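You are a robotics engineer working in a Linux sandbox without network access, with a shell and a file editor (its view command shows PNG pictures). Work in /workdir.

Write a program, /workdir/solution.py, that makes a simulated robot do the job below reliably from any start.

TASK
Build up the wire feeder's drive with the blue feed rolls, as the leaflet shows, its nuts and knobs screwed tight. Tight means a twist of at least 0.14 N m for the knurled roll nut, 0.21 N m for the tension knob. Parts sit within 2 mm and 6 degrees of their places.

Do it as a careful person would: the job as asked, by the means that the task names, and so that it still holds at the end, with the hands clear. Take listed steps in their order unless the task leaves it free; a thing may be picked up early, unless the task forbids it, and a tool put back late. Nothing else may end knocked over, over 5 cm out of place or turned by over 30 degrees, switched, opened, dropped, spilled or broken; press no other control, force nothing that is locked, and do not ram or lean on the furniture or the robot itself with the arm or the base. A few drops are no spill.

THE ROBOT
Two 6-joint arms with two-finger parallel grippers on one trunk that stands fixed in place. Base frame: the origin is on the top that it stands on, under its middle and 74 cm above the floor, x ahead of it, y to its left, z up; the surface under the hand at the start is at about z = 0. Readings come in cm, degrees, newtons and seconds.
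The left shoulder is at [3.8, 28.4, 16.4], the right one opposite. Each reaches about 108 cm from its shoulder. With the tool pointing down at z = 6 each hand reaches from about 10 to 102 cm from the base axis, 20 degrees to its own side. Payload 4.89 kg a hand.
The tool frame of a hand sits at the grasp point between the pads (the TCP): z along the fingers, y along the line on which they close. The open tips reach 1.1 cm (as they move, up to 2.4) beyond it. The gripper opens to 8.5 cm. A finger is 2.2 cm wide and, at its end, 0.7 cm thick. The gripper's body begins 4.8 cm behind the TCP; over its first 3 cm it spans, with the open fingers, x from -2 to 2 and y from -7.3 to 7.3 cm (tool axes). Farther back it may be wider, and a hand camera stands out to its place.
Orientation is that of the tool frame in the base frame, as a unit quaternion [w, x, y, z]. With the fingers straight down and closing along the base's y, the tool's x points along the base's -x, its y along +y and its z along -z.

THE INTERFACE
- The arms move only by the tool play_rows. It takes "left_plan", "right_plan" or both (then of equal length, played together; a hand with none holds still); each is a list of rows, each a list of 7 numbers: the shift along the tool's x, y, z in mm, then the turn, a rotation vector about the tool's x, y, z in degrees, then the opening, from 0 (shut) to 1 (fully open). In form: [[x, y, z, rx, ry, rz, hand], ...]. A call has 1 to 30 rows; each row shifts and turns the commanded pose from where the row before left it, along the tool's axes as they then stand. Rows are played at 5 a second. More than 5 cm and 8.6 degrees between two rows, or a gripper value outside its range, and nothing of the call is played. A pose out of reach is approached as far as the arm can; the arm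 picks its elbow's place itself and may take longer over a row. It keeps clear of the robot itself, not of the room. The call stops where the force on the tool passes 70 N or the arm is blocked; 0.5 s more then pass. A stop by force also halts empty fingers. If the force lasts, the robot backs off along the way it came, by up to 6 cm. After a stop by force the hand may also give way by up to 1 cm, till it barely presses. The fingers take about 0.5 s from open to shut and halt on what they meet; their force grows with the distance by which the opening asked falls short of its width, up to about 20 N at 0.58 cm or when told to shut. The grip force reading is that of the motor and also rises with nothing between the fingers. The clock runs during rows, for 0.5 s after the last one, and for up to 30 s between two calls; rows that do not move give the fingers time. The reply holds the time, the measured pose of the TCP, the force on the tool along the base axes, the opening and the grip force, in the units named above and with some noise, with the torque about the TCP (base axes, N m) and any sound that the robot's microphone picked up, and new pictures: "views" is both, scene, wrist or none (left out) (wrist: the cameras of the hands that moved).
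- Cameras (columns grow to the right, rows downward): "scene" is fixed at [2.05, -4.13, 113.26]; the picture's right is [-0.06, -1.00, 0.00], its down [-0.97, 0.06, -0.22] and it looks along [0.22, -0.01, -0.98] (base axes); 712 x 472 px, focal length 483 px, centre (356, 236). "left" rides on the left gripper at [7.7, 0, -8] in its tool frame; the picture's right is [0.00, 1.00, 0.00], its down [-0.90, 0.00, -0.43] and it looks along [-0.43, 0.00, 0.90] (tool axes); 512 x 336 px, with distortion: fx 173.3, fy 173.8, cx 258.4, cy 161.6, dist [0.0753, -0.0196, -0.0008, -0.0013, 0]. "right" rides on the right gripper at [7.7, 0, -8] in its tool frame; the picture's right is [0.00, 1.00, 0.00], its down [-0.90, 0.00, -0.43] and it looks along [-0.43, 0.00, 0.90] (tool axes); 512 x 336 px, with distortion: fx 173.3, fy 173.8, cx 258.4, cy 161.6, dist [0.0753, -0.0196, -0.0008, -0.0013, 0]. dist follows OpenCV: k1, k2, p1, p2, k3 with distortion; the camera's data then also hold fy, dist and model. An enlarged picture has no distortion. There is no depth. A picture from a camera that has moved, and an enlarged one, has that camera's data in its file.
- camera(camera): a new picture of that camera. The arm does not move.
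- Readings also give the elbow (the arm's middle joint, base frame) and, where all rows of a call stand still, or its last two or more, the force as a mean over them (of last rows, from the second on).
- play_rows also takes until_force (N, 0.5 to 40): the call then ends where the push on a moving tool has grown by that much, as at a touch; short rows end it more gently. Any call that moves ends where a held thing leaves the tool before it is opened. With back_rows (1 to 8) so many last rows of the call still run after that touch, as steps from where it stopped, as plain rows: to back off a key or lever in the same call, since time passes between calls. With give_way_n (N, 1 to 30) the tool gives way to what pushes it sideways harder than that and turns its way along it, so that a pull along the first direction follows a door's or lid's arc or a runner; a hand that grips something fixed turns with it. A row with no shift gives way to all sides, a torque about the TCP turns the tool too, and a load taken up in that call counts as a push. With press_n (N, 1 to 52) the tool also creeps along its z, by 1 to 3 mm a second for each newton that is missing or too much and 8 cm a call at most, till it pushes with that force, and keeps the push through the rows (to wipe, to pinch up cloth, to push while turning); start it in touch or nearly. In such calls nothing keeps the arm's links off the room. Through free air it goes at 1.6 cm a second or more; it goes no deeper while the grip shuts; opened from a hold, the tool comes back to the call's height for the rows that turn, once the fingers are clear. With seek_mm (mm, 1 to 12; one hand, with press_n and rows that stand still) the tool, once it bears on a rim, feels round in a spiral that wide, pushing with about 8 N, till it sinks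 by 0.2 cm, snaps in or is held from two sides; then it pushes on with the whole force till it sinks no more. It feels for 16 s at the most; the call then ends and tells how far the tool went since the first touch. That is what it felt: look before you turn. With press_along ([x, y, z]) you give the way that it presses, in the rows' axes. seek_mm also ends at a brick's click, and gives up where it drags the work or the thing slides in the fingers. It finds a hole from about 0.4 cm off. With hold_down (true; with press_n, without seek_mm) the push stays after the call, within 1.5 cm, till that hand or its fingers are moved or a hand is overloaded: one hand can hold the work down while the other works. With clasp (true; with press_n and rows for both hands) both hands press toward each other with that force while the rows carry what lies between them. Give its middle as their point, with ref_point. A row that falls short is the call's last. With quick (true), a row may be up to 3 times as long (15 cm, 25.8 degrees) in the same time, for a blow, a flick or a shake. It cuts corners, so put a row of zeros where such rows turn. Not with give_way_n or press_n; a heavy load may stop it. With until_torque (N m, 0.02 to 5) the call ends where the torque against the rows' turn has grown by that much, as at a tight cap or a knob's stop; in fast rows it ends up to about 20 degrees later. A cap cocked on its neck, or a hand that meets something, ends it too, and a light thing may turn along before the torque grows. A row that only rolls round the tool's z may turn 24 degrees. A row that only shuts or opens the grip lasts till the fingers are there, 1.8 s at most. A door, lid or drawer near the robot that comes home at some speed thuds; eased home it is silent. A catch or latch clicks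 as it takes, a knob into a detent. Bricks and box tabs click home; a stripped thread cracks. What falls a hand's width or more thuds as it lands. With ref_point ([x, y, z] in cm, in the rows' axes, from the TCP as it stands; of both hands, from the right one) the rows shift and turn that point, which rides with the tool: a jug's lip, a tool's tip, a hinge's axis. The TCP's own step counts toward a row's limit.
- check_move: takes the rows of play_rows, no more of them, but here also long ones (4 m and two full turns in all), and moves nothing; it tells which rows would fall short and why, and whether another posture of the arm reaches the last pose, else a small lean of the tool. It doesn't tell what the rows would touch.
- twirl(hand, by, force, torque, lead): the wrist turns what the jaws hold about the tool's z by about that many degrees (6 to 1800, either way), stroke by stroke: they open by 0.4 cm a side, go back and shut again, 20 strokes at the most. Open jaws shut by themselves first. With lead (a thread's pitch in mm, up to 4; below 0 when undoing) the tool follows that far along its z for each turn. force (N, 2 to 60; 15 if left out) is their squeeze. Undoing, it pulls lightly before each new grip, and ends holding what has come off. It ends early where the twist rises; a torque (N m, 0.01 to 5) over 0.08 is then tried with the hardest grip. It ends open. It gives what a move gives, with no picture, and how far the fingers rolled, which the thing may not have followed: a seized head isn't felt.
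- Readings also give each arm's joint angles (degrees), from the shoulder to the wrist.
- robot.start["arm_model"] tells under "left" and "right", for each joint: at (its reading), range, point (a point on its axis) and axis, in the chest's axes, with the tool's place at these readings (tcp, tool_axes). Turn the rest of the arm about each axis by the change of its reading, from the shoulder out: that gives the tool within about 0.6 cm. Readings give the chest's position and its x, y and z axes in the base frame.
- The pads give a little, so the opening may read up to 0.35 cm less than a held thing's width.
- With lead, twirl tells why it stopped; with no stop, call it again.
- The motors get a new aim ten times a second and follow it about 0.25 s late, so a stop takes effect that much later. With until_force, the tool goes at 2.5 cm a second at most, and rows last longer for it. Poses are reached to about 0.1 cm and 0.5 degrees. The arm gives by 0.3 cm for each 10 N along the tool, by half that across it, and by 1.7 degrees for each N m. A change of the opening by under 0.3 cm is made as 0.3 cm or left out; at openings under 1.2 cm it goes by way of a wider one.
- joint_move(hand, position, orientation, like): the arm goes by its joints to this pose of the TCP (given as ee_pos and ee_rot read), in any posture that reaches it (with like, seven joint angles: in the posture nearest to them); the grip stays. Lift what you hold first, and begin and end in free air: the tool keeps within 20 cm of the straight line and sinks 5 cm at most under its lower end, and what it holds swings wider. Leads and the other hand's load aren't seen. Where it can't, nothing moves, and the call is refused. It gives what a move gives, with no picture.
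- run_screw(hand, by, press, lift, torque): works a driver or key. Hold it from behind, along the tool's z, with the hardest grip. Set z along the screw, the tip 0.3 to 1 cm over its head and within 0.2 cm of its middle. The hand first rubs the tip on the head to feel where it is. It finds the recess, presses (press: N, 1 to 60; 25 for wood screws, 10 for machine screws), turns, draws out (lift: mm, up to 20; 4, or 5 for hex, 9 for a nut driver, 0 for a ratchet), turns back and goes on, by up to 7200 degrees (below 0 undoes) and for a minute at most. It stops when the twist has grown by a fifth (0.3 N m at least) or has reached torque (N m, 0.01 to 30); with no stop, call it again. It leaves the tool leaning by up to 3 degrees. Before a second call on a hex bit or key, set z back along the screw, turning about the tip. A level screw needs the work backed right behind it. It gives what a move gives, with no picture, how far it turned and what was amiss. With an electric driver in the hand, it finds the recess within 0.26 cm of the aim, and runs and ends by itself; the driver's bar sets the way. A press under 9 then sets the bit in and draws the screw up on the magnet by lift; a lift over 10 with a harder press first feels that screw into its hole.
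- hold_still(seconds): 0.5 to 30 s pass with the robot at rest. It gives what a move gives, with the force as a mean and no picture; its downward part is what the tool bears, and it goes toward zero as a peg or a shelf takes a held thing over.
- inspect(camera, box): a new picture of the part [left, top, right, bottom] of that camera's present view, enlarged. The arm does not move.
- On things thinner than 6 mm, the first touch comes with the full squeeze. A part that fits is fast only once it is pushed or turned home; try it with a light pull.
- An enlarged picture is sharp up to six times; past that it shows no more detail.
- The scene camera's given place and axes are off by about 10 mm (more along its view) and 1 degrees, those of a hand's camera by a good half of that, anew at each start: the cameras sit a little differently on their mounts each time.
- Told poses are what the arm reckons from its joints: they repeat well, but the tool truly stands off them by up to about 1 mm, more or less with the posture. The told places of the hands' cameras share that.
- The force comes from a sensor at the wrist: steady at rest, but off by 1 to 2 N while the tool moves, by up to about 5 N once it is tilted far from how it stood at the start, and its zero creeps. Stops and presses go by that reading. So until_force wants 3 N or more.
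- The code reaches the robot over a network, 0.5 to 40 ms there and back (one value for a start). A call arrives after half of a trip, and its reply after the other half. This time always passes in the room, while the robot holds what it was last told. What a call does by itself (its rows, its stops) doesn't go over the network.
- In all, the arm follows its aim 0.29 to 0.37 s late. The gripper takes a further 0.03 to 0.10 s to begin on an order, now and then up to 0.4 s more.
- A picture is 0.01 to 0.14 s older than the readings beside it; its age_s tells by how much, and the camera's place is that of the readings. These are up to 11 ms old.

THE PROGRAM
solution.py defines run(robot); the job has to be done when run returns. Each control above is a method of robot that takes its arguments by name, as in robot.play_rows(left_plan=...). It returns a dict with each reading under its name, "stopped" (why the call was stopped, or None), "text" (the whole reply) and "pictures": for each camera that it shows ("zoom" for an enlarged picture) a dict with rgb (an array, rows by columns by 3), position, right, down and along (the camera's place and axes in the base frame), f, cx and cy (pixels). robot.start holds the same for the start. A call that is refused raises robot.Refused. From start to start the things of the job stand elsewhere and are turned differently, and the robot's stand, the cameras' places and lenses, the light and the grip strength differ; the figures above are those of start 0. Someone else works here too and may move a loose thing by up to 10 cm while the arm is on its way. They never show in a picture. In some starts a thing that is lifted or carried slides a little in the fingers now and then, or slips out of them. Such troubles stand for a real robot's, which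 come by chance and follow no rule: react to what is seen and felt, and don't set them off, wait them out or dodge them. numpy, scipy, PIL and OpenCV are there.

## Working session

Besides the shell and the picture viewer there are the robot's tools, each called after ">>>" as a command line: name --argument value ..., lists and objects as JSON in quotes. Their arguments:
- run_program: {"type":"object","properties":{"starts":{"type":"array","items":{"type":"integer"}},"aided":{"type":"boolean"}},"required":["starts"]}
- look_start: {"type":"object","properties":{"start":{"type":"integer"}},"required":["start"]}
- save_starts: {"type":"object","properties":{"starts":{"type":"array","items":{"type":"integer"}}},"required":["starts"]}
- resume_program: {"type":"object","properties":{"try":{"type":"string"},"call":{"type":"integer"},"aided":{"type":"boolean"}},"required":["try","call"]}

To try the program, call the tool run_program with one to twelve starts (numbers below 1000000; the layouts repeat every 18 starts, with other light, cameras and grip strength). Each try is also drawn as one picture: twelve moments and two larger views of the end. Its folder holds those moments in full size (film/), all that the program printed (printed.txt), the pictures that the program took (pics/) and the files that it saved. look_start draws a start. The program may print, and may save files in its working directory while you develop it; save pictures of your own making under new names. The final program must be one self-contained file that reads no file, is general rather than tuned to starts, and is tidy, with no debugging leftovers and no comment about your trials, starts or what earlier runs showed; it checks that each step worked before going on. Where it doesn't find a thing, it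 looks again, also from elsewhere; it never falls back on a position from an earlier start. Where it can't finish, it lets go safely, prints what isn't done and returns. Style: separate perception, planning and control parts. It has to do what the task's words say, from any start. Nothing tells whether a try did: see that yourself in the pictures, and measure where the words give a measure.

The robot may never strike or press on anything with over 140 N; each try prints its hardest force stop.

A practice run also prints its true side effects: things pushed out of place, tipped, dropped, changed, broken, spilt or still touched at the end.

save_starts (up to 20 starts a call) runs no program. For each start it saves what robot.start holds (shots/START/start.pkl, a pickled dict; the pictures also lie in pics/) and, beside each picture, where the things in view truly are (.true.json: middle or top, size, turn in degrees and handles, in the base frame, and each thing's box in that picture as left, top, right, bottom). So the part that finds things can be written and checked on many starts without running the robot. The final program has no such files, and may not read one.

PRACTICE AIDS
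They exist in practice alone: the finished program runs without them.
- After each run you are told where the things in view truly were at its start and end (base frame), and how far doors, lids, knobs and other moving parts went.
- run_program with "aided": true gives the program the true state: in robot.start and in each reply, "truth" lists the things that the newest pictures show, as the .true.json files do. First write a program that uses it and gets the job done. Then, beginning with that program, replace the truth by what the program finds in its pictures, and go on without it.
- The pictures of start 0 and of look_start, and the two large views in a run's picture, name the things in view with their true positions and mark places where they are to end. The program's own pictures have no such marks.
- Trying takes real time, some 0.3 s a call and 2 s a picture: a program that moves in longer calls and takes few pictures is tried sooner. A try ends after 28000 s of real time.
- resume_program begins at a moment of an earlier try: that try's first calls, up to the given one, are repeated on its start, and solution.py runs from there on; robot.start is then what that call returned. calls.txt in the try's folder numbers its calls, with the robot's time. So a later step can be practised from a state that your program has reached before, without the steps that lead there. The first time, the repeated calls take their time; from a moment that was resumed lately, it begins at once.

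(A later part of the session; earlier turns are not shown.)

```bash
cd /workdir && cat src/c_perception.py src/d_finding.py
```

```text
# ======================================================================================
# Perception
# ======================================================================================

CAMERA_PLACE = np.array([7.7, 0.0, -8.0])
CAMERA_AXES = np.array([[0, 1, 0], [-0.9025, 0, -0.4305], [-0.4305, 0, 0.9025]])
FRAME, FOCAL, CENTRE = np.array([512, 336]), 173.5, np.array([258.4, 161.6])


def grown(mask, pixels):
    return cv2.dilate(np.uint8(mask), np.ones((2 * round(pixels) + 1,) * 2, np.uint8)) > 0


class Camera:
    """What is learnt about a hand camera: how it sits on its mount, and the bench's tint in it."""

    def __init__(self):
        self.mount = np.eye(4)
        self.tint = None


class View:
    """An enlarged, hence undistorted, picture of a hand camera."""

    def __init__(self, picture, camera, blockers=()):
        self.rgb, self.camera, self.blockers = picture["rgb"], camera, list(blockers)
        self.focal, self.centre = picture["f"], np.array([picture["cx"], picture["cy"]]) - 0.5
        left, _, right = np.linalg.svd(np.c_[picture["right"], picture["down"], picture["along"]])
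        self.told = shift(*picture["position"])
        self.told[:3, :3] = left @ right
        self.size = np.array(self.rgb.shape[1::-1])

    @property
    def pose(self):
        return self.told @ self.camera.mount

    @property
    def eye(self):
        return self.pose[:3, 3]

    def project(self, points):
        local = apply(inverse(self.pose), points)
        return self.centre + self.focal * local[..., :2] / np.maximum(local[..., 2:], 0.1)

    def on_level(self, pixels, z):
        """Where the rays through pixels meet a height."""
        rays = level((np.reshape(pixels, (-1, 2)) - self.centre) / self.focal, 1) @ self.pose[:3, :3].T
        return self.eye + rays * (z - self.eye[2]) / np.minimum(rays[:, 2:], -1e-3)

    def scale(self, point):
        """Pixels per cm at a point."""
        return self.focal / max(apply(inverse(self.pose), point)[2], 0.1)

    def shows(self, pixels, margin=2):
        return np.all((pixels >= margin) & (pixels < self.size - margin), -1)

    def index(self, point):
        """The row and the column at which a point shows."""
        return tuple(np.clip(self.project(point), 0, self.size - 1).astype(int)[::-1])

    def read(self, image, pixels):
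        """An image's values between its pixels; zero outside it."""
        flat = np.float32(pixels).reshape(-1, pixels.shape[-2], 2)
        values = [cv2.remap(image, flat[i:i + 30000], None, cv2.INTER_LINEAR)
                  for i in range(0, len(flat), 30000)]
        return np.concatenate(values).reshape(pixels.shape[:-1] + image.shape[2:])

    def smooth(self):
        return cv2.GaussianBlur(np.float32(self.rgb), (0, 0), 1.0) + 1

    def light(self):
        return self.smooth.mean(2)

    def chroma(self):
        image = cv2.GaussianBlur(self.smooth, (0, 0), 1.2)
        return np.log(image[..., [0, 2]] / image[..., [1]])

    def slopes(self):
        """The edges' energy, and their direction as a vector of twice the angle."""
        image = np.sqrt(self.smooth + 8)
        dx, dy = (cv2.Sobel(image, cv2.CV_32F, *order) for order in ((1, 0), (0, 1)))
        energy = np.sum(dx * dx + dy * dy, 2)
        doubled = np.dstack([np.sum(dx * dx - dy * dy, 2), np.sum(2 * dx * dy, 2)])
        return energy, doubled

    def ridges(self):
        """Edge directions at a strength that peaks on an edge and hardly depends on its contrast."""
        energy, doubled = self.slopes
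        floor = 5 * np.percentile(energy, 35) + 0.5
        return doubled / (0.6 * cv2.GaussianBlur(energy, (0, 0), 2.5) + 0.6 * energy + floor)[..., None]

    def wide_ridges(self, blur):
        cache = self.__dict__.setdefault("blurred", {})
        blur = round(blur * 2) / 2
        if blur not in cache:
            gain = math.sqrt(1 + (blur / 1.5) ** 2)
            cache[blur] = cv2.GaussianBlur(self.ridges, (0, 0), blur) * gain if blur else self.ridges
        return cache[blur]

    def colours(self):
        """Masks of the colours that tell things apart, judged against the bench nearby."""
        tinge = self.chroma - self.camera.tint
        weight = np.float32((np.linalg.norm(tinge, axis=2) < 0.06) & (self.light > 35))[::4, ::4, None]
        spread = 0.9 * self.scale(self.on_level(self.size / 2, 0)[0])
        layers = np.dstack([tinge, self.light, np.ones_like(self.light)])[::4, ::4] * weight
        total = cv2.GaussianBlur(np.float32(layers), (0, 0), spread)
        total += 1e-3 * np.array([0, 0, np.median(self.light), 1], np.float32)
        usual = cv2.resize(total[..., :3] / total[..., 3:], tuple(map(int, self.size)))
        red, blue = np.moveaxis(tinge - usual[..., :2], 2, 0)
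        ratio = self.light / usual[..., 2]
        masks = {"blue": (blue > 0.25) & (blue - red > 0.3), "red": (red > 0.5) & (blue > -0.3),
                 "yellow": (blue < -0.4) & (red > 0.1)}
        plain = ~(masks["blue"] | masks["red"] | masks["yellow"])
        masks["dark"] = plain & (ratio < 0.56)
        masks["pale"] = plain & (ratio > 0.8) & ((np.hypot(red, blue) > 0.075) | (ratio > 1.25))
        masks["bench"] = (np.hypot(red, blue) < 0.055) & (ratio > 0.56) & (ratio < 1.25)
        masks["plain"] = plain & ~masks["bench"]
        return masks

    def cover(self, things, grow=0):
        """The mask of what things hide."""
        mask = np.zeros(self.rgb.shape[:2], np.uint8)
        for thing in things:
            for prism in thing.solid.body:
                corners = apply(thing.pose, prism.corners)
                depths = apply(inverse(self.pose), corners)[:, 2:] - 2
                ahead = depths[:, 0] > 0
                if ahead.any():
                    shares = (depths[ahead] / (depths[ahead] - depths[~ahead].T))[..., None]
                    cuts = corners[ahead, None] * (1 - shares) + corners[~ahead] * shares
                    pixels = self.project(np.vstack([corners[ahead], cuts.reshape(-1, 3)]))
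                    cv2.fillConvexPoly(mask, cv2.convexHull(np.int32(np.round(pixels))), 1)
        return grown(mask, grow)

    def edges(self, solid, pose, blockers=()):
        """A solid's visible edge points in its own frame, and their normals in the picture."""
        points, directions = solid.edges(apply(inverse(pose), self.eye))
        world = apply(pose, points)
        pixels = self.project(world)
        along = self.project(apply(pose, points + 0.01 * directions)) - pixels
        length = np.linalg.norm(along, axis=1) / (0.01 * self.scale(pose[:3, 3]))
        shown = self.shows(pixels) & (length > 0.3)
        for thing in (*self.blockers, *blockers):
            shown &= ~thing.hides(world, self.eye)
        return points[shown], unit(along[shown]) @ [[0, 1], [-1, 0]]


def bench_tint(views):
    """The commonest colour, which is the bench's."""
    chroma = np.vstack([v.chroma[::4, ::4][(v.light[::4, ::4] > 50) & (v.rgb[::4, ::4].max(2) < 245)]
                        for v in views])
    tint = np.median(chroma, 0)
    for reach in (0.1, 0.06, 0.04, 0.04):
        tint = np.median(chroma[np.linalg.norm(chroma - tint, axis=1) < reach], 0)
    return tint


def doubled(normals):
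    return np.c_[normals[:, 0] ** 2 - normals[:, 1] ** 2, 2 * normals[:, 0] * normals[:, 1]]


def agreement(views, solid, pose, shifts=np.zeros((1, 3)), slack=0.0, blockers=(), most=10000):
    """How well a solid's edges match the pictures, for a pose moved by each of the shifts."""
    total, count = np.zeros(len(shifts)), 0
    for view in views:
        points, normals = view.edges(solid, pose, blockers)
        if len(points):
            keep = np.unique(np.linspace(0, len(points) - 1, min(most, len(points))).astype(int))
            pixels = view.project(apply(pose, points[keep]) + shifts[:, None])
            found = view.read(view.wide_ridges(slack * view.scale(pose[:3, 3])), pixels)
            total += np.einsum("spk,pk->s", found, doubled(normals[keep])) * len(points) / len(keep)
            count += len(points)
    return total / (count + 10)


def nearest_edges(view, pixels, normals, reach):
    """How far along each normal the best edge lies, and how good it is."""
    steps = around(reach + 1, 0.5)
    line = pixels[:, None] + steps[:, None] * normals[:, None]
    strength = np.einsum("psk,pk->ps", view.read(view.slopes[1], line), doubled(normals))
    strength = np.sqrt(np.maximum(strength, 0))
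    peaks = (strength[:, 1:-1] >= strength[:, :-2]) & (strength[:, 1:-1] > strength[:, 2:])
    merit = peaks * np.sqrt(strength[:, 1:-1]) * np.exp(-0.5 * (steps[1:-1] / reach) ** 2)
    best, rows = merit.argmax(1) + 1, np.arange(len(pixels))
    before, peak, after = (strength[rows, best + k] for k in (-1, 0, 1))
    offset = steps[best] + 0.25 * (after - before) / (2 * peak - before - after + 1e-6)
    quality = np.sum(view.read(view.ridges, line[rows, best][None])[0] * doubled(normals), 1)
    return np.clip(offset, -reach, reach), np.clip(quality, 0, 1) * (merit.max(1) > 0)


def refine(views, solid, pose, moves, reach=0.15, blockers=()):
    """Moves a solid's edges onto those in the pictures. Each row of `moves` is a way in which it
    may move: a shift and a turn about its middle, in base axes, of about the size expected."""
    moves = np.array(moves, float)

    def moved(start, amounts):
        middle = apply(start, solid.middle)
        return shift(*middle) @ twist(amounts @ moves) @ shift(*-middle) @ start

    for share in (1.0, 0.7, 0.45, 0.3, 0.3):
        slopes, offsets, weights = [], [], []
        nudged = [moved(pose, 0.01 * step) for step in np.eye(len(moves))]
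        for view in views:
            points, normals = view.edges(solid, pose, blockers)
            if len(points) > 5:
                pixels = view.project(apply(pose, points))
                pixel_reach = max(2.0, share * reach * view.scale(pose[:3, 3]))
                offset, quality = nearest_edges(view, pixels, normals, pixel_reach)
                slopes.append(np.stack([np.sum((view.project(apply(other, points)) - pixels) * normals, 1)
                                        for other in nudged], 1) / 0.01 / pixel_reach)
                offsets.append(offset / pixel_reach)
                weights.append(quality)
        if not slopes:
            break
        slope, offset, weight = np.vstack(slopes), np.concatenate(offsets), np.concatenate(weights)
        amounts = np.zeros(len(moves))
        for _ in range(4):
            robust = slope.T * weight / (1 + ((offset - slope @ amounts) / 0.35) ** 2)
            amounts = np.linalg.solve(robust @ slope + 0.3 * np.eye(len(moves)), robust @ offset)
        pose = moved(pose, amounts)
    return pose


FREE = np.diag([0.3, 0.3, 0.3, 8, 8, 8])
FLAT = FREE[[0, 1, 5]]
UPRIGHT = FREE[[0, 1, 2, 5]]


# ---- finding the base and the leaflet ----

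PLAN_STEP = 0.5
PLAN_X, PLAN_Y = np.arange(-6, 90, PLAN_STEP), np.arange(-58, 58, PLAN_STEP)


def plan_of(views, z, colour, screens=()):
    """The share of the pictures that show a colour at each spot of a level; 0.5 where none shows."""
    cells = level(grid(PLAN_X, PLAN_Y), z).reshape(len(PLAN_X), -1, 3)
    total, count = 0.005, 0.01
    for view in views:
        pixels, free = view.project(cells), ~view.cover([*view.blockers, *screens], 3)
        total = total + view.read(np.float32(view.colours[colour] & free), pixels)
        count = count + view.read(np.float32(free), pixels)
    return total / count


def find_patch(plan, outline, yaws, rim):
    """Where an outline is highest in a plan against a rim around it: the contrast and the pose."""
    offsets = around(np.abs(outline).max() * 1.2 + rim, PLAN_STEP)
    cells, best = level(grid(offsets, offsets), 0), (-1.0, None)
    for yaw in yaws:
        outside = Prism(outline, -99, 99).distance(apply(turn(z=-yaw), cells))
        inner, outer = (outside < 0) & (outside > -2 * rim), (outside > 0) & (outside < rim)
        kernel = (inner / inner.sum() - outer / outer.sum()).reshape(len(offsets), -1)
        contrast = cv2.filter2D(plan, -1, np.float32(kernel)) * (abs(PLAN_X - 42) < 27)[:, None]
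        i, j = np.unravel_index(contrast.argmax(), contrast.shape)
        if contrast[i, j] > best[0]:
            best = contrast[i, j], shift(PLAN_X[i], PLAN_Y[j]) @ turn(z=yaw)
    return best


def find_base(views):
    """The base's rough pose, by its dark deck. Which way round it stands is left open."""
    contrast, pose = find_patch(plan_of(views, DECK, "dark"), DECK_OUTLINE, range(-90, 90, 2), 2.0)
    return Thing(BASE, pose) if contrast > 0.25 else None


def find_leaflet(views):
    """The leaflet, by the patch of bench that it hides."""
    outline = rectangle(-TENT_DEPTH, TENT_DEPTH, -TENT_WIDTH, TENT_WIDTH)
    plan = plan_of(views, 0, "pale") + 1 - plan_of(views, 0, "bench")
    contrast, pose = find_patch(plan, outline, range(-60, 61, 2), 3.0)
    pose = refine(views, TENT, pose @ TENT_UPRIGHT, FLAT * [3, 3, 1, 1, 1, 0.3], 2.0)
    return Thing(TENT, pose) if contrast > 0.4 else None


def find_wall(views, leaflet):
    """The wall, taken to stand where the bench is last seen beyond the leaflet's middle."""
    widths = np.sum(plan_of(views, 0, "bench", [leaflet]) > 0.6, 1) * PLAN_STEP
    beyond = (PLAN_X > leaflet.middle[0]) & (widths < 8)
    return Thing(WALL, shift(PLAN_X[beyond].min(initial=PLAN_X[-1])))


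def find_open_spots(views):
    """Places with bare bench all around them."""
    bare = cv2.erode(np.uint8(plan_of(views, 0, "bench") > 0.45), np.ones((15, 15), np.uint8),
                     borderValue=0)
    return grid(PLAN_X[::6], PLAN_Y[::6])[bare[::6, ::6].ravel() > 0]


# ---- the base's exact pose, and the camera's mount, from the bright tips of the pins ----

def tip_scores(view, pose, reach, step):
    """Level shifts, and how well a bright disc shows at each pin's tip when moved by each."""
    shifts = level(grid(around(reach, step), around(reach, step)), 0)
    rim, scores = level(circle(1, corners=16), 0), []
    for *tip, radius in PIN_TIPS:
        inner, outer = (view.project(apply(pose, tip + share * radius * rim) + shifts[:, None])
                        for share in (0.7, 1.4))
        contrast = view.read(view.light, inner) - view.read(view.light, outer)
        scores.append(np.sqrt(contrast.clip(0)).mean(1) * view.shows(outer).all(1))
    return shifts, np.array(scores)


def match_pins(view, poses):
    """The one of the poses, shifted, that best puts the pins' tips where a picture has them."""
    scale = view.scale(apply(poses[0], PIN_TIPS[:, :3].mean(0)))
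    near, far = (cv2.GaussianBlur(view.light, (0, 0), share * scale) for share in (0.12, 0.35))
    spots = np.sqrt((near - far).clip(0))
    for reach, step in ((4.0, 0.16), (0.24, 0.04)):
        shifts, matches = grid(around(reach, step), around(reach, step), around(reach, 2.5 * step)), []
        for pose in poses:
            total = view.read(spots, view.project(apply(pose, PIN_TIPS[:, :3]) + shifts[:, None])).sum(1)
            matches.append((total.max(), shift(*shifts[total.argmax()]) @ pose))
        best = max(matches, key=lambda match: match[0])[1]
        poses = [best @ turn(z=yaw) for yaw in around(1.5, 0.5)]
    return best


def half_turns(rough):
    """The poses that the base may have, given that of its deck's outline."""
    middle = shift(*DECK_OUTLINE.mean(0))
    return [rough @ middle @ turn(z=half + yaw) @ inverse(middle) for half in (0, 180) for yaw in around(6, 2)]


def calibrate(views, guesses):
    """Sets the mount of the views' camera and gives the base's pose; None if they don't fit.
    For each view there is a guess at the pose."""
    camera, values = views[0].camera, np.zeros(9)
    usual = min(guesses, key=lambda guess: sum(abs(wrap(yaw_of(guess) - yaw_of(g))) for g in guesses))
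    pose = placed(usual, np.median(guesses, 0)[:3, 3] * [1, 1, 0])

    def settle(values):
        camera.mount = twist(values[:6])
        return pose @ shift(*values[6:8]) @ turn(z=values[8])

    def misfit(values):
        tips = apply(settle(values), PIN_TIPS[:, :3])
        errors = [view.project(tips[pin]) - pixel for view, pin, pixel in sightings]
        return np.r_[np.ravel(errors), 0.5 * values[:6]]

    for reach in (0.3, 0.15):
        sightings = []
        for view, guess in zip(views, guesses):
            shifts, scores = tip_scores(view, guess, reach, reach / 15)
            pixels = view.project(apply(guess, PIN_TIPS[:, :3]) + shifts[scores.argmax(1)])
            sightings += [(view, pin, pixels[pin]) for pin in np.flatnonzero(scores.max(1) > 3)]
        solution = least_squares(misfit, values, loss="cauchy", f_scale=4 * reach)
        values, guesses = solution.x, [settle(solution.x)] * len(views)
    fitting = np.sum(np.linalg.norm(solution.fun[:-6].reshape(-1, 2), axis=1) < 1.2)
    return guesses[0] if fitting >= 5 * len(views) else None


def shaft_yaw(views, base):
    """The direction, in the base's frame, of a corner of the hex shaft."""
    centre = shift(*SHAFT)
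    poses = [base @ centre @ turn(z=yaw) for yaw in range(-30, 30, 3)]
    shifts = level(grid(around(0.09, 0.03), around(0.09, 0.03)), 0)
    _, pose = best_fit(views, SHAFT_END, poses, shifts, FLAT * [0.3, 0.3, 1, 1, 1, 1], slack=0.02)
    return yaw_of(inverse(base) @ pose)


# ---- loose parts ----

SURE, LIKELY, POSSIBLE = 0.62, 0.47, 0.32        # scores at which a part counts as recognised
NUDGES = 0.4 * unit(np.delete(grid(*[around(1, 1)] * 3), 13, 0))


@dataclass
class Blob:
    """A patch of one colour that may be a part."""
    colour: str
    point: np.ndarray
    kind: Kind = None                   # what it was recognised as


def patches(mask, size):
    """The connected patches of a mask, with gaps and specks under a size in pixels removed."""
    kernel = cv2.getStructuringElement(cv2.MORPH_ELLIPSE, (2 * round(size / 2) + 1,) * 2)
    mask = cv2.morphologyEx(cv2.medianBlur(np.uint8(mask), 3), cv2.MORPH_CLOSE, kernel)
    count, labels, stats, middles = cv2.connectedComponentsWithStats(mask)
    return [(labels == i, stats[i, cv2.CC_STAT_AREA], middles[i]) for i in range(1, count)
            if stats[i, cv2.CC_STAT_AREA] > 2 * size * size]


def find_blobs(view, fixed):
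    """What stands on the bench in a picture; the strong colours come first."""
    scale, blobs = view.scale(view.on_level(view.size / 2, 0)[0]), []
    free = ~view.cover([*fixed, *view.blockers], round(0.25 * scale))
    sharp = np.linalg.norm(view.ridges, axis=2) > 0.6
    for colour in ("yellow", "red", "blue", "plain"):
        for patch, area, pixel in patches(view.colours[colour] & free, 0.35 * scale):
            point = view.on_level(pixel, 1.4)[0]
            size = view.scale(point)
            if 1.3 < area / size ** 2 < 55 and view.shows(pixel, 1.6 * size):
                beside = grown(patch, 0.9 * size) & ~patch & free
                outline = np.sum(sharp & grown(patch, 1) & free) / math.sqrt(area)
                if view.colours["bench"][beside].sum() > 0.35 * beside.sum() and outline > 2.5:
                    dark = np.mean(view.colours["dark"][patch]) > 0.55
                    blobs.append(Blob(colour if colour != "plain" else "dark" if dark else "pale", point))
    return blobs


def rank_poses(views, solid, poses, shifts, slack):
    """Poses, each moved by the shift that suits it best, the best matching first."""
    ranked = []
    for pose in poses:
        scores = agreement(views, solid, pose, shifts, slack, most=90)
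        ranked.append((scores.max(), shift(*shifts[scores.argmax()]) @ pose))
    return [pose for _, pose in sorted(ranked, key=lambda entry: -entry[0])]


def best_fit(views, solid, poses, shifts, moves, blockers=(), slack=0.08):
    """Searches among poses and shifts, and refines the best few: the best score and its pose."""
    fits = [refine(views, solid, pose, moves, 3 * slack, blockers)
            for pose in rank_poses(views, solid, poses, shifts, slack)[:3]]
    return max(((agreement(views, solid, pose, blockers=blockers)[0], pose) for pose in fits),
               key=lambda fit: fit[0])


def spins(kind):
    """Turns about a part's own axis that cover all the ways it can look."""
    return [turn(z=yaw) for yaw in np.arange(0, max(kind.period, 1), min(6, 2 + kind.period / 15))]


def recognise(view, blob, blockers):
    """The upright part that a close picture shows at a blob: the score and the part."""
    fits = []
    for kind in KINDS:
        if kind.colour == blob.colour or {kind.colour, blob.colour} == {"pale", "dark"}:
            reach = max(1.4, 0.65 * kind.solid.size)
            shifts = level(grid(around(reach, 0.175), around(reach, 0.175)), 0)
            poses = [kind.resting(spin, *blob.point[:2]) for spin in spins(kind)]
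            score, pose = best_fit([view], kind.solid, poses, shifts, FLAT, blockers)
            part = Thing(kind.solid, pose, kind)
            shown = view.cover([part], 6)
            coloured = min(1.0, 5 * np.sum(view.colours[kind.colour][shown]) / (1 + shown.sum()))
            fits.append((score * kind.weight * coloured * shown[view.index(blob.point)], part))
    return max(fits, key=lambda fit: fit[0])


def changes(view, before):
    """The share of each pixel's surroundings that differs from an earlier picture from that place."""
    marks = view.on_level(rectangle(0, view.size[0], 0, view.size[1]), DECK + 1.5)
    warp = cv2.getPerspectiveTransform(*(np.float32(v.project(marks)) for v in (before, view)))
    old = cv2.warpPerspective(before.smooth, warp, tuple(map(int, view.size)))
    change = np.log((view.smooth + 15) / (old + 15))
    change = np.abs(change - np.median(change, (0, 1))).max(2) * (old.min(2) >= 1)
    mask = cv2.medianBlur(np.uint8(change > 0.25), 5) & ~view.cover(view.blockers, 4)
    return cv2.GaussianBlur(np.float32(mask), (0, 0), 0.9 * view.scale(marks.mean(0)))


def find_changes(views, earlier, base):
    """The places over the deck where pictures agree that something is new, the clearest first."""
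    low, high = DECK_OUTLINE.min(0) - 1, DECK_OUTLINE.max(0) + 1
    cells = apply(base.pose, grid(*map(np.arange, low, high, (0.4, 0.4)), DECK + np.arange(0.6, 5.5, 0.4)))
    votes = np.mean([np.sqrt(view.read(changes(view, before), view.project(cells)[:, None])[:, 0])
                     for view, before in zip(views, earlier)], 0) ** 2
    places = []
    while votes.max() > 0.12 and len(places) < 3:
        best = cells[votes.argmax()]
        near = np.linalg.norm((cells - best)[:, :2], axis=1) < 4
        places.append(cells[near & (votes > 0.8 * votes.max())].mean(0))
        votes[near] = 0
    return places


def displacement(view, before, part):
    """How far a part, given as it was in an earlier picture, has moved across the view."""
    scale = before.scale(part.middle)
    reach = round(0.9 * scale)
    shown = before.cover([part], 2) & ~before.cover(before.blockers, 0.15 * scale)
    padded = np.pad(view.ridges, ((reach, reach), (reach, reach), (0, 0)))
    match = cv2.matchTemplate(padded, before.ridges * shown[..., None], cv2.TM_CCORR)
    return np.linalg.norm(np.subtract(np.unravel_index(match.argmax(), match.shape), reach)) / scale


def attitudes(kind, step):
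    """Orientations that cover all the ways a part can be turned, about a step apart."""
    return [turn(z=yaw) @ turn(y=tilt) @ turn(z=spin)
            for tilt in np.arange(0, 91 if kind.reversible else 181, step)
            for yaw in np.linspace(0, 360, 1 + round(360 / step * math.sin(math.radians(tilt))), endpoint=False)
            for spin in np.arange(0, max(kind.period, 1), 60 if kind.round else step)]


def merit(views, kind, pose, blockers):
    """How surely pictures show a loose part at a pose: its edges must match, and clearly better than
    a little way off, and it must not be sunk in anything."""
    scores = agreement(views, kind.solid, pose, np.vstack([0 * UP, NUDGES]), blockers=blockers) * kind.weight
    distinct = np.clip((scores[0] - scores[1:].max()) / 0.17, 0, 1)
    points = apply(pose, kind.solid.corners)
    sunk = -min(points[:, 2].min(), *(thing.clearance(points) for thing in blockers))
    fitted = any(np.linalg.norm(thing.middle - apply(pose, kind.solid.middle)) < 0.6 for thing in blockers)
    return scores[0] * distinct - max(0, sunk - 0.25) - fitted


def polish(views, kind, pose, blockers):
    """Settles a part's turn about its own axis, and lets it move freely: the merit and the pose."""
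    poses = [pose @ spin for spin in spins(kind)] if kind.round else [pose]
    _, pose = best_fit(views, kind.solid, poses, np.zeros((1, 3)), FREE, blockers, slack=0.05)
    if kind.reversible and tilt_of(pose) > 90:
        pose = pose @ shift(z=kind.height) @ turn(x=180)
    return merit(views, kind, pose, blockers), pose


def resolve(views, kind, point, floor, blockers):
    """The pose of a part that may lie any way near a point: the merit and the pose."""
    def search(poses, shifts, moves, slack, tries):
        ranked = rank_poses(views, kind.solid, poses, shifts, slack)
        return [polish(views, kind, refine(views, kind.solid, pose, moves, 3 * slack, blockers), blockers)
                for pose in ranked[:tries]]

    shifts, fits = level(grid(around(2.4, 0.12), around(2.4, 0.12)), 0), []
    rolled = {0, kind.period / 2 * kind.round}
    for ways in (spins(kind), *([turn(z=yaw) @ rest @ turn(z=spin) for yaw in range(0, 360, 6) for spin in rolled]
                                for rest in kind.rests)):
        fits += search([kind.resting(way, *point[:2], floor) for way in ways], shifts, FLAT, 0.06, 4)
    if max(score for score, _ in fits) < SURE:
        poses = [shift(*point) @ attitude @ shift(*-kind.solid.middle) for attitude in attitudes(kind, 18)]
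        free = search(poses, grid(*[around(1.2, 0.3)] * 3), FREE, 0.15, 12)
        fits += [(0.95 * score, pose) for score, pose in free]
    return max(fits, key=lambda fit: fit[0])
```

```bash
cd /workdir && cat dev/build.py dev/hooks.py dev/drops.py dev/sum.sh dev/dsum.sh; awk '{print $3}' /tmp/t6.log | sort | uniq -c; awk '$3=="True"{print $4}' /tmp/t6.log | sort -n | head -5;  awk '$3=="False"{print $4}' /tmp/t6.log | sort -n | tail -5
```

```text
import glob,sys
s=''.join(open(f).read() for f in sorted(glob.glob('/workdir/src/[a-z]_*.py')))
for x in sys.argv[1:]: s+='\n\n'+(x if '=' in x else open('/workdir/dev/'+x+'.py').read())
compile(s,'solution.py','exec'); open('/workdir/solution.py','w').write(s); print(s.count('\n'),'lines')
import time, pickle, traceback
np.set_printoptions(precision=2, suppress=True, linewidth=220)
LOGF=open('log.txt','w'); STATE=dict(n=0,truth={},t0=time.process_time(),link=None); DUMP=[]
def log(*a):
    t=STATE['link'].readings['time_s'] if STATE['link'] else 0
    print('[c%d t%.0f cpu%.0f]'%(STATE['n'],t,time.process_time()-STATE['t0']),*a,file=LOGF,flush=True)
class Proxy:
    def __init__(s,r): s._r=r; s.start=r.start; s.Refused=r.Refused
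    def __getattr__(s,k):
        f=getattr(s._r,k)
        def g(**kw):
            out=f(**kw); STATE['n']+=1
            if out.get('pictures') and 'truth' in out: STATE['truth']=out['truth']
            if k=='check_move' and 'fall short' in out['text']: log('  check:',out['text'][:170])
            if k=='play_rows':
                x=' | '.join(x for x in out['text'].split('\n') if not x.startswith(('left_','right_','chest','time_s','left joints','right joints','stopped in','truth')))
                st=out['stopped'] or ''
                if STATE.get('v'): h=[k for k in kw if k.endswith('_plan')][0][:-4]; log('     ',[k for k in kw if not k.endswith('_plan')],out[h+'ee_pos'],out[h+'contact_force'],out[h+'moment'],out[h+'finger_gap'])
                if x or st and 'as much as was asked' not in st and 'torque grew' not in st: log('  >>',st[:130],x[:200])
            return out
        return g
def nearest(kind,p):
    T=[t for t in STATE['truth'] if kind is None or t['name']==kind.name]
    return min(T,key=lambda t:np.linalg.norm(np.array(t['centre'])-p),default=None)
def err(kind,pose):
    m=apply(pose,kind.solid.middle); t=nearest(kind,m)
    s='%s at %s tilt %.0f yaw %.1f'%(kind.name,m,tilt_of(pose),yaw_of(pose))
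    if t: s+=' | true d%s tilt %s yaw %s'%(m-t['centre'],t['tilt'],t['yaw'])
    return s
def pack(v): return dict(rgb=v.rgb,told=v.told,focal=v.focal,centre=v.centre,mount=v.camera.mount,tint=v.camera.tint,block=[v.blockers[0].pose],gap=2*abs(v.blockers[0].solid.prisms[1].outline[:,1]).min(),n=STATE['n'])
def after(owner,name,fn):
    g=globals(); f=getattr(owner,name) if owner else g[name]
    def w(*a,**k):
        r=f(*a,**k); fn(r,*a,**k); return r
    setattr(owner,name,w) if owner else g.__setitem__(name,w)
def before(owner,name,fn):
    f=getattr(owner,name)
    def w(*a,**k):
        fn(*a,**k); return f(*a,**k)
    setattr(owner,name,w)
def _rec(r,view,blob,bl):
    t=nearest(None,blob.point); d=t and span(t['centre'],blob.point)
    good=t and r[1] and t['name']==r[1].kind.name and d<2.5
    log('  rec' if good and r[0]>SURE else '  recLOW' if good else '  REC!' if r[0]>LIKELY else '  rec-',blob.colour,blob.point[:2],'%.2f'%r[0],r[1] and r[1].kind.name,(r[1].middle-t['centre'])[:2] if good else (t and (t['name'],round(d,1),t['tilt'])),'px/cm %.0f'%view.scale(blob.point))
    DUMP.append(('rec',pack(view),blob.colour,blob.point,t))
after(None,'recognise',_rec)
after(None,'calibrate',lambda r,v,ro:(log('cal',r is not None and (r[:2,3],round(yaw_of(r),2)),untwist(v[0].camera.mount)),DUMP.append(('cal',[pack(x) for x in v],ro[0]))))
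after(None,'shaft_yaw',lambda r,v,b:(log('shaft',round(r,1)),DUMP.append(('shaft',[pack(x) for x in v],b))))
after(None,'find_wall',lambda r,v,l:log('wall',r.pose[0,3]))
after(None,'displacement',lambda r,v,b,p:DUMP.append(('slide',pack(v),pack(b),p.pose,r)))
after(None,'find_leaflet',lambda r,v:log('leaflet',r and r.pose[:2,3]))
after(None,'resolve',lambda r,v,k,p,fl,bl:(log('resolve %.2f'%r[0],p,err(k,r[1])),DUMP.append(('resolve',[pack(x) for x in v],k.name,p,fl,[(b.kind and b.kind.name,b.pose) for b in bl],nearest(k,p),r))))
after(None,'find_changes',lambda r,v,b,base:(log('  changes',r),DUMP.append(('change',[pack(x) for x in v],[pack(x) for x in b],base.pose,STATE['truth']))))
before(Fitter,'carry_out',lambda s,st:log('=== STEP',st.kind.name))
before(Scout,'use',lambda s,h:h is not s.hand and log('use',h.side))
before(Hand,'take',lambda s,p,g,v:log('take',err(p.kind,p.pose),'lean %.0f'%lean_of(p.pose@g.tool),'site',p.kind.sites.index(g.site),'cost %.0f'%g.cost))
after(Hand,'take',lambda r,s,p,g,v:log('  held gap',s.gap,'F',s.reading('gripper_force'),'hold-nominal',untwist(s.load.pose@g.tool)))
after(Hand,'slide',lambda r,s:log('  slide %.3f'%r,err(s.load.kind,s.pose@s.load.pose)))
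before(Hand,'push_home',lambda s,t:STATE.update(v=1)); after(Hand,'push_home',lambda r,s,t:STATE.update(v=0))
after(Hand,'push_home',lambda r,s,t:log('  home',r,s.pose[:3,3]-t[:3,3],'F',s.reading('contact_force')))
after(Hand,'start_thread',lambda r,s,t,k:log('  thread',r,s.pose[:3,3]-t[:3,3],'F',s.reading('contact_force')))
after(Hand,'stroke',lambda r,s,t:r and log('  stroke stop roll %.0f'%s.roll(),'z %.2f'%s.pose[2,3]))
after(Hand,'tighten',lambda r,s,t,z:log('  tighten %.2f zero %.2f'%(r,z),'roll %.0f'%s.roll()))
before(Hand,'set_down',lambda s,g:log('set_down',g[:3,3],'tilt %.0f'%tilt_of(g),'lean %.0f'%lean_of(g@s.load.grasp.tool)))
before(Fitter,'recover',lambda s,m,l:log('MISHAP',type(m).__name__,m,s.hand.pose[:3,3],'gap',s.hand.gap))
_bf=best_fit
def best_fit(views,solid,poses,shifts,moves,*a,**k):
    r=_bf(views,solid,poses,shifts,moves,*a,**k)
    if moves is UPRIGHT:
        kind=[x for x in KINDS if x.solid is solid][0]
        log('  confirm %.2f'%(r[0]*kind.weight),r[1][:3,3]-poses[0][:3,3],err(kind,r[1])); DUMP.append(('confirm',[pack(x) for x in views],kind.name,r[1],[(b.kind and b.kind.name,b.pose) for b in a[0]]))
    return r
_init=Link.__init__
def _i(s,r): _init(s,r); STATE['link']=s
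Link.__init__=_i
def _map(r,s):
    log('MAP',[(t.kind.name.split()[0][:4]+t.kind.name.split()[-1][:4] ,*np.round(t.middle[:2]).astype(int).tolist()) for t in s.bench.loose])
after(Scout,'get_bearings',_map)
before(Fitter,'work',lambda s:STATE.update(fitter=s))
def final(robot):
    T=robot.camera(camera='scene').get('truth')
    if not T: return
    f=STATE['fitter']; base=f.bench.base.pose; out=[]; bad=0
    for st in leaflet_steps():
        seat=base@st.seat; m=apply(seat,st.kind.solid.middle); c=[t for t in T if t['name']==st.kind.name]
        t=min(c,key=lambda t:np.linalg.norm(t['centre']-m),default=None)
        if not t: out.append(st.kind.name[-6:]+' unseen'); continue
        d=t['centre']-m; dz=t['foot_top_z'][0]-seat[2,3]
        y=wrap(t['yaw']-yaw_of(seat)-30*(st.kind is PINION),st.kind.period or 1e-3) if st.kind is not KNOB else 0
        ok=np.hypot(*d[:2])<.3 and abs(dz)<.15 and t['tilt']<3 and abs(y)<(8 if st.kind is GEAR else 4.5); bad+=not ok
        out.append('%s%s'%(st.kind.name[-6:],(' %.0f'%y if st.kind in (PINION,GEAR) else '') if ok else ' BAD d%s dz%.1f t%s y%.0f'%(d[:2],dz,t['tilt'],y)))
    log('FINAL bad',bad,'|',', '.join(out))
_run=run
def run(robot):
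    try: _run(Proxy(robot))
    except Exception: log(traceback.format_exc()); print(traceback.format_exc()[-900:])
    try: final(robot)
    except Exception: log(traceback.format_exc())
    log('END'); pickle.dump(DUMP,open('dump.pkl','wb'))

# ---- dev harness: deliberate releases ----
MODE=DROPMODE
RNG=np.random.default_rng(SEED)
def _release(hand,goal,share,tilt):
    gap,load=hand.load.grasp.site.width,apply(hand.load.pose,hand.load.kind.skin)
    path=next(hand.planner.routes(hand.aim,goal,gap,load,2.5))
    if MODE=='bench':
        ok=[i for i,p in enumerate(path) if hand.bench.base.clearance(np.r_[p[:2,3],0.5][None],0,20)>4 and hand.planner.ease(p[:3,3]*[1,1,0])>.3] or [0]
        k=ok[int(share*len(ok))]
    elif MODE=='deck':
        ok=[i for i,p in enumerate(path) if hand.bench.over_deck(p[:3,3],5)]
        k=ok[int(share*len(ok))]
    else: k=int(share*len(path))
    hand.move(path[0],step=2.5)
    poses=path[1:k+1]
    if tilt:
        for _ in range(20):
            a=RNG.uniform(0,360); p=placed(turn(*tilt*turn(z=a)[:3,0])@path[k],path[k][:3,3]+[0,0,1.5])
            if hand.planner.room(p,gap+1,load)>.5 and hand.in_reach([p]): poses=poses+[p]; break
    rows=rows_along(hand.aim,poses,2.8) if poses else []
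    n=len(rows) if tilt else max(0,len(rows)-3)
    hand.play(rows[:n]); kind=hand.load.kind; hand.load=None; hand.opening=gap+.9
    hand.play(rows[n:]+[STILL]); hand.grip(0)
    T=nearest(kind,hand.pose[:3,3]) if hand.link.robot.camera(camera=hand.side) else None
    log('DROP',kind.name,'at',hand.pose[:3,3],'tilt',tilt,'->',T and (T['centre'],T['tilt']))
    raise Dropped('released')
_fit=Fitter.fit
def _f(s,step,goal):
    if not getattr(step,'dropped',0) and RNG.random()<CHANCE:
        step.dropped=1; tool=goal@inverse(s.hand.load.pose)
        _release(s.hand,raised(tool,step.pin_top-goal[2,3]+1),RNG.random(),RNG.choice(TILTS))
    step.dropped=1
    if MODE=='bench':
        log('RECOVERED',step.kind.name); s.set_aside(); s.scout.scan_around(s.hand.pose[:3,3]*[1,1,0]+[0,0,1],11,13); return True
    return _fit(s,step,goal)
Fitter.fit=_f
if MODE=='bench':
    Fitter.confirm=lambda s,st:not isinstance(__import__('sys').exc_info()[1],Dropped)
    Fitter.seat_of=lambda s,st:s.bench.base.pose@st.seat
    def _work(s):
        s.scout.get_bearings()
        for st in leaflet_steps():
            if ONLY and st.kind.name.split()[-1] not in ONLY: continue
            try: s.carry_out(st)
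            except Failure as e: log('FAILURE',e); s.withdraw()
    Fitter.work=_work
    final=lambda r:None
if MODE=='bench' and 99 in TILTS:
    _take=Fitter.take
    def _t(s,part,sights,step):
        if getattr(step,'dropped',0): return _take(s,part,sights,step)
        h=s.hand; G=[g for g in h.planner.any_grasps(part) if 35<lean_of(part.pose@g.tool)<60]; RNG.shuffle(G)
        for g in itertools.islice((g for g in G if h.planner.can_take(part,g)),10):
            try: h.take(part,g,sights)
            except NoWay: continue
            step.dropped=1
            w=g.site.width; load=apply(h.load.pose,step.kind.skin)
            spots=[p for p in s.bench.open_spots if h.planner.ease(np.r_[p,1])>.9 and span(p,h.pose[:3,3])<25 and s.bench.leaflet.clearance(np.r_[p,1][None],0,20)>10]
            for _ in range(60):
                p=spots[RNG.integers(len(spots))]; R=swing_to(-g.tool[:3,2],UP); ax=untwist(R)[3:]
                goal=shift(*p,RNG.uniform(6,9))@turn(z=RNG.uniform(0,360))@turn(*unit(ax)*RNG.uniform(40,58))@R@placed(g.tool,np.zeros(3))
                if h.planner.room(goal,w+1,load)<1: continue
                try: h.travel(goal); break
                except NoWay: continue
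            h.load=None; h.grip(w+1.2); h.play([STILL]*3); h.grip(0); h.link.robot.camera(camera=h.side)
            T=nearest(step.kind,h.pose[:3,3]); log('DROP',step.kind.name,'at',h.pose[:3,3],'->',T and (T['centre'],T['tilt']))
            raise Dropped('released')
        step.dropped=1
        return _take(s,part,sights,step)
    Fitter.take=_t
#!/bin/bash
# summary of a run number
for d in /workdir/runs/$1_*; do echo "## $(basename $d) $(tail -1 $d/log.txt)"; grep -E "MISHAP|FINAL|False|Traceback|Error|>> .*(70|block|force)" $d/log.txt | cut -c1-${2:-170} | awk '!s[substr($0,index($0,"]"))]++' | head -${3:-14}; done
#!/bin/bash
for d in /workdir/runs/$1_*; do echo "## $(basename $d) $(tail -1 $d/log.txt)"; grep -E "DROP|resolve|take |set_down|MISHAP|RECOV|FAIL|Error|oracle False|FINAL|>> .*(70|block)" $d/log.txt | grep -v "Dropped released" | sed -E 's/ cpu[0-9]+\]/]/; s/ t[0-9]+\]/]/; s/take [a-z ]+ at (\[[^]]*\]) tilt ([0-9]+).*lean/take t\2 lean/; s/resolve ([0-9.-]+) \[[^]]*\] [a-z ]+ at/res \1/; s/ yaw -?[0-9.]+//g; s/set_down \[[^]]*\]/set/' | cut -c1-${2:-130} | awk '{if($0 ~ /DROP|FAIL|MISHAP/) printf "\n"; sub(/^\[c[0-9]+\] */,$0 ~ /DROP|MISHAP|FAIL/ ? substr($1,2,length($1)-2)" " : ""); printf "%s; ",$0}'; echo; done
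    130 False
     61 True
0.46
0.47
0.47
0.47
0.47
0.35
0.44
0.44
0.61
0.61
```

```bash
cd /workdir && awk '$3=="False" && $4>0.3' /tmp/t6.log; cat dev/t6.py | head -40
```

```text
20 pinion False 0.35 tilt 124/99 d 1.6 14s
32 pinion False 0.44 tilt 123/111 d 2.6 14s
88 knob False 0.61 tilt 66/33 d 0.9 16s
20 pinion False 0.35 tilt 124/99 d 1.6 15s
32 pinion False 0.44 tilt 123/111 d 2.6 14s
88 knob False 0.61 tilt 66/33 d 0.9 18s
from rs import *
cv2.setNumThreads(1)
ids=[20,32,88]+[r['i'] for r in R if r['pos'] and tilt_of(r['pose'])>10]+[r['i'] for r in R if not r['pos'] and (r['kind'] is not ARM or r['i']%4==0)]
for i in ids:
    r=R[i]; t0=time.time(); s,p=resolve(views(r),r['kind'],r['p'],r['fl'],things(r['bl'])); k=r['kind']
    print(i,k.name.split()[-1],r['pos'],'%.2f'%s,'tilt %.0f/%.0f'%(tilt_of(p),tilt_of(r['pose'])),'d %.1f'%np.linalg.norm(apply(p,k.solid.middle)-apply(r['pose'],k.solid.middle)),'%.0fs'%(time.time()-t0),flush=True)
```

```bash
cd /workdir && python3 dev/build.py hooks "DROPMODE='any';SEED=None;CHANCE=1;TILTS=[0];ONLY=[]" drops
```

```text
2319 lines
```

>>> run_program --starts '[20,21,22,23]' --aided true

```text
start 20: the program ran to its end; ended at 2460 s after 1754 calls; force stops 0; side effects: none; picture: runs/037_start20/film.png
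truly, at the start (base frame, cm): drive pinion middle [18.5, -10.7, 1.2], turned -44.0 degrees; brass wire guide middle [32.8, -19.4, 2.0], turned 86.0 degrees; carrier gear middle [42.1, 2.0, 1.3], turned 12.0 degrees; blue feed roll middle [34.6, 19.9, 0.7], turned 105.0 degrees; pressure arm middle [29.6, 43.9, 1.5], turned 141.0 degrees; carrier gear middle [48.8, -38.2, 1.3], turned 21.0 degrees; blue feed roll middle [12.6, -22.9, 0.7], turned -7.0 degrees; pressure arm middle [42.3, -18.5, 1.5], turned 130.0 degrees; knurled roll nut middle [20.8, 18.2, 0.9], turned -24.0 degrees; tension knob middle [58.9, 21.4, 1.3], turned 11.0 degrees; knurled roll nut middle [7.8, -15.8, 0.9], turned -26.0 degrees; tension knob middle [41.5, -35.0, 1.3], turned 88.0 degrees; feeder leaflet middle [59.8, -5.5, 13.3], turned -84.0 degrees; red feed roll middle [33.5, -27.5, 0.7], turned -90.0 degrees; red feed roll middle [33.5, 27.5, 0.7], turned -90.0 degrees
truly, at the end (base frame, cm): drive pinion middle [26.5, 0.0, 6.2], turned -33.0 degrees; brass wire guide middle [31.0, 0.0, 7.0], turned 90.0 degrees; carrier gear middle [29.0, 3.4, 6.3], turned 20.0 degrees; blue feed roll middle [29.0, 3.4, 6.9], turned 114.0 degrees; pressure arm middle [33.8, -3.4, 6.5], turned -90.0 degrees; carrier gear middle [29.0, -3.4, 6.3], turned 30.0 degrees; blue feed roll middle [29.0, -3.4, 6.9], turned -13.0 degrees; pressure arm middle [33.8, 3.4, 6.5], turned -90.0 degrees; knurled roll nut middle [29.0, 3.4, 8.6], turned -15.0 degrees; tension knob middle [35.5, -5.6, 9.2], turned -40.0 degrees; knurled roll nut middle [29.0, -3.4, 8.6], turned -56.0 degrees; tension knob middle [35.5, 5.6, 9.2], turned 170.0 degrees; red feed roll middle [33.5, 27.5, 0.7], turned -90.0 degrees
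drive pinion: released
carrier gear: released
carrier gear: released
brass wire guide: released
blue feed roll: released
blue feed roll: released
knurled roll nut: released
knurled roll nut: released
pressure arm: released
pressure arm: released
tension knob: released
tension knob: released
tension knob: the tension knob left the fingers
The drive is built up.

start 21: the program ran to its end; ended at 2001 s after 1552 calls; force stops 0; side effects: none; picture: runs/037_start21/film.png
truly, at the start (base frame, cm): drive pinion middle [45.2, -12.5, 1.2], turned 127.0 degrees; brass wire guide middle [16.3, -7.4, 2.0], turned 140.0 degrees; carrier gear middle [17.4, 6.9, 1.3], turned -51.0 degrees; blue feed roll middle [18.7, 21.0, 0.7], turned -177.0 degrees; pressure arm middle [55.7, 19.4, 1.5], turned 89.0 degrees; carrier gear middle [19.8, -41.5, 1.3], turned 57.0 degrees; blue feed roll middle [17.7, -21.0, 0.7], turned 54.0 degrees; pressure arm middle [39.5, -27.2, 1.5], turned -106.0 degrees; knurled roll nut middle [32.8, 34.5, 0.9], turned -133.0 degrees; tension knob middle [32.9, 3.8, 1.3], turned 24.0 degrees; knurled roll nut middle [44.5, -35.6, 0.9], turned 128.0 degrees; tension knob middle [42.3, -45.9, 1.3], turned 173.0 degrees; feeder leaflet middle [60.4, -13.7, 13.3], turned -93.0 degrees; red feed roll middle [33.5, -37.5, 0.7], turned -90.0 degrees; red feed roll middle [33.5, 17.5, 0.7], turned -90.0 degrees
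truly, at the end (base frame, cm): 
drive pinion: released
carrier gear: released
carrier gear: released
brass wire guide: released
blue feed roll: released
blue feed roll: released
knurled roll nut: released
knurled roll nut: released
pressure arm: released
pressure arm: released
tension knob: released
tension knob: released
The drive is built up.

start 22: the program ran to its end; ended at 2217 s after 1730 calls; force stops 0; side effects: none; picture: runs/037_start22/film.png
truly, at the start (base frame, cm): drive pinion middle [23.9, 30.4, 1.2], turned -48.0 degrees; brass wire guide middle [45.8, -34.4, 2.0], turned -147.0 degrees; carrier gear middle [35.5, 5.0, 1.3], turned -165.0 degrees; blue feed roll middle [10.2, 18.4, 0.7], turned 96.0 degrees; pressure arm middle [36.4, 24.6, 1.5], turned 164.0 degrees; carrier gear middle [39.9, -27.7, 1.3], turned -9.0 degrees; blue feed roll middle [58.5, -24.6, 0.7], turned 80.0 degrees; pressure arm middle [56.8, -33.6, 1.5], turned 14.0 degrees; knurled roll nut middle [7.9, 7.2, 0.9], turned 114.0 degrees; tension knob middle [34.9, -13.5, 1.3], turned -110.0 degrees; knurled roll nut middle [35.4, -40.4, 0.9], turned -68.0 degrees; tension knob middle [26.3, -48.2, 1.3], turned -131.0 degrees; feeder leaflet middle [54.0, 2.4, 13.3], turned -96.0 degrees; red feed roll middle [28.5, 17.5, 0.7], turned -90.0 degrees; red feed roll middle [28.5, -37.5, 0.7], turned -90.0 degrees
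truly, at the end (base frame, cm): drive pinion middle [21.5, -10.0, 6.2], turned -39.0 degrees; brass wire guide middle [26.0, -10.0, 7.0], turned -90.0 degrees; carrier gear middle [24.0, -6.6, 6.3], turned -34.0 degrees; blue feed roll middle [23.9, -6.6, 6.9], turned 91.0 degrees; pressure arm middle [28.7, -13.4, 6.5], turned -90.0 degrees; carrier gear middle [24.0, -13.4, 6.3], turned 2.0 degrees; blue feed roll middle [23.9, -13.5, 6.9], turned 69.0 degrees; pressure arm middle [28.7, -6.6, 6.5], turned -90.0 degrees; knurled roll nut middle [24.0, -13.4, 8.6], turned -32.0 degrees; tension knob middle [30.5, -4.4, 9.2], turned 163.0 degrees; knurled roll nut middle [24.0, -6.6, 8.6], turned 11.0 degrees; tension knob middle [30.5, -15.6, 9.2], turned -26.0 degrees; red feed roll middle [28.5, -37.5, 0.7], turned -90.0 degrees
drive pinion: the drive pinion left the fingers
drive pinion: released
carrier gear: released
carrier gear: released
brass wire guide: the brass wire guide left the fingers
blue feed roll: released
blue feed roll: released
knurled roll nut: released
knurled roll nut: released
pressure arm: released
pressure arm: the pressure arm left the fingers
pressure arm: released
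tension knob: released
tension knob: released
The drive is built up.

start 23: the program ran to its end; ended at 648 s after 403 calls; force stops 0; side effects: none; picture: runs/037_start23/film.png
truly, at the start (base frame, cm): drive pinion middle [23.3, 13.9, 1.2], turned -115.0 degrees; brass wire guide middle [25.7, -37.6, 2.0], turned -113.0 degrees; carrier gear middle [37.8, 6.4, 1.3], turned -135.0 degrees; blue feed roll middle [36.8, 17.3, 0.7], turned 176.0 degrees; pressure arm middle [11.4, 0.9, 1.5], turned 51.0 degrees; carrier gear middle [11.3, -20.2, 1.3], turned 84.0 degrees; blue feed roll middle [28.8, -21.7, 0.7], turned -174.0 degrees; pressure arm middle [36.2, -46.4, 1.5], turned 97.0 degrees; knurled roll nut middle [35.6, 22.7, 0.9], turned 180.0 degrees; tension knob middle [49.7, 23.1, 1.3], turned -83.0 degrees; knurled roll nut middle [7.1, -6.8, 0.9], turned 134.0 degrees; feeder leaflet middle [54.7, -11.5, 13.3], turned -86.0 degrees; red feed roll middle [28.5, 22.5, 0.7], turned -90.0 degrees
truly, at the end (base frame, cm): drive pinion middle [28.8, -2.5, 6.5], turned 133.0 degrees; brass wire guide middle [25.7, -37.6, 2.0], turned -113.0 degrees; carrier gear middle [37.8, 6.4, 1.3], turned -135.0 degrees; blue feed roll middle [36.8, 17.3, 0.7], turned 176.0 degrees; pressure arm middle [11.4, 0.9, 1.5], turned 51.0 degrees; carrier gear middle [11.3, -20.2, 1.3], turned 84.0 degrees; blue feed roll middle [28.8, -21.7, 0.7], turned -174.0 degrees; pressure arm middle [36.2, -46.4, 1.5], turned 97.0 degrees; knurled roll nut middle [35.6, 22.7, 0.9], turned 180.0 degrees; tension knob middle [49.7, 23.1, 1.3], turned -83.0 degrees; knurled roll nut middle [7.1, -6.8, 0.9], turned 134.0 degrees; tension knob middle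 [22.1, -48.9, 1.3], turned 18.0 degrees; red feed roll middle [28.5, -32.5, 0.7], turned -90.0 degrees; feeder leaflet middle [54.7, -11.5, 13.3], turned -86.0 degrees
drive pinion: the drive pinion is no longer where it was
drive pinion: released
drive pinion: no way to take it
drive pinion: no way to take it
drive pinion: no way to take it
drive pinion: no way to take it
drive pinion: no way to take it
drive pinion: no way to take it
drive pinion: no way to take it
drive pinion: no way to take it
drive pinion: no way to take it
drive pinion: no way to take it
Stopped: the drive pinion could not be fitted. Not fitted: drive pinion, carrier gear, carrier gear, brass wire guide, blue feed roll, blue feed roll, knurled roll nut, knurled roll nut, pressure arm, pressure arm, tension knob, tension knob.
```

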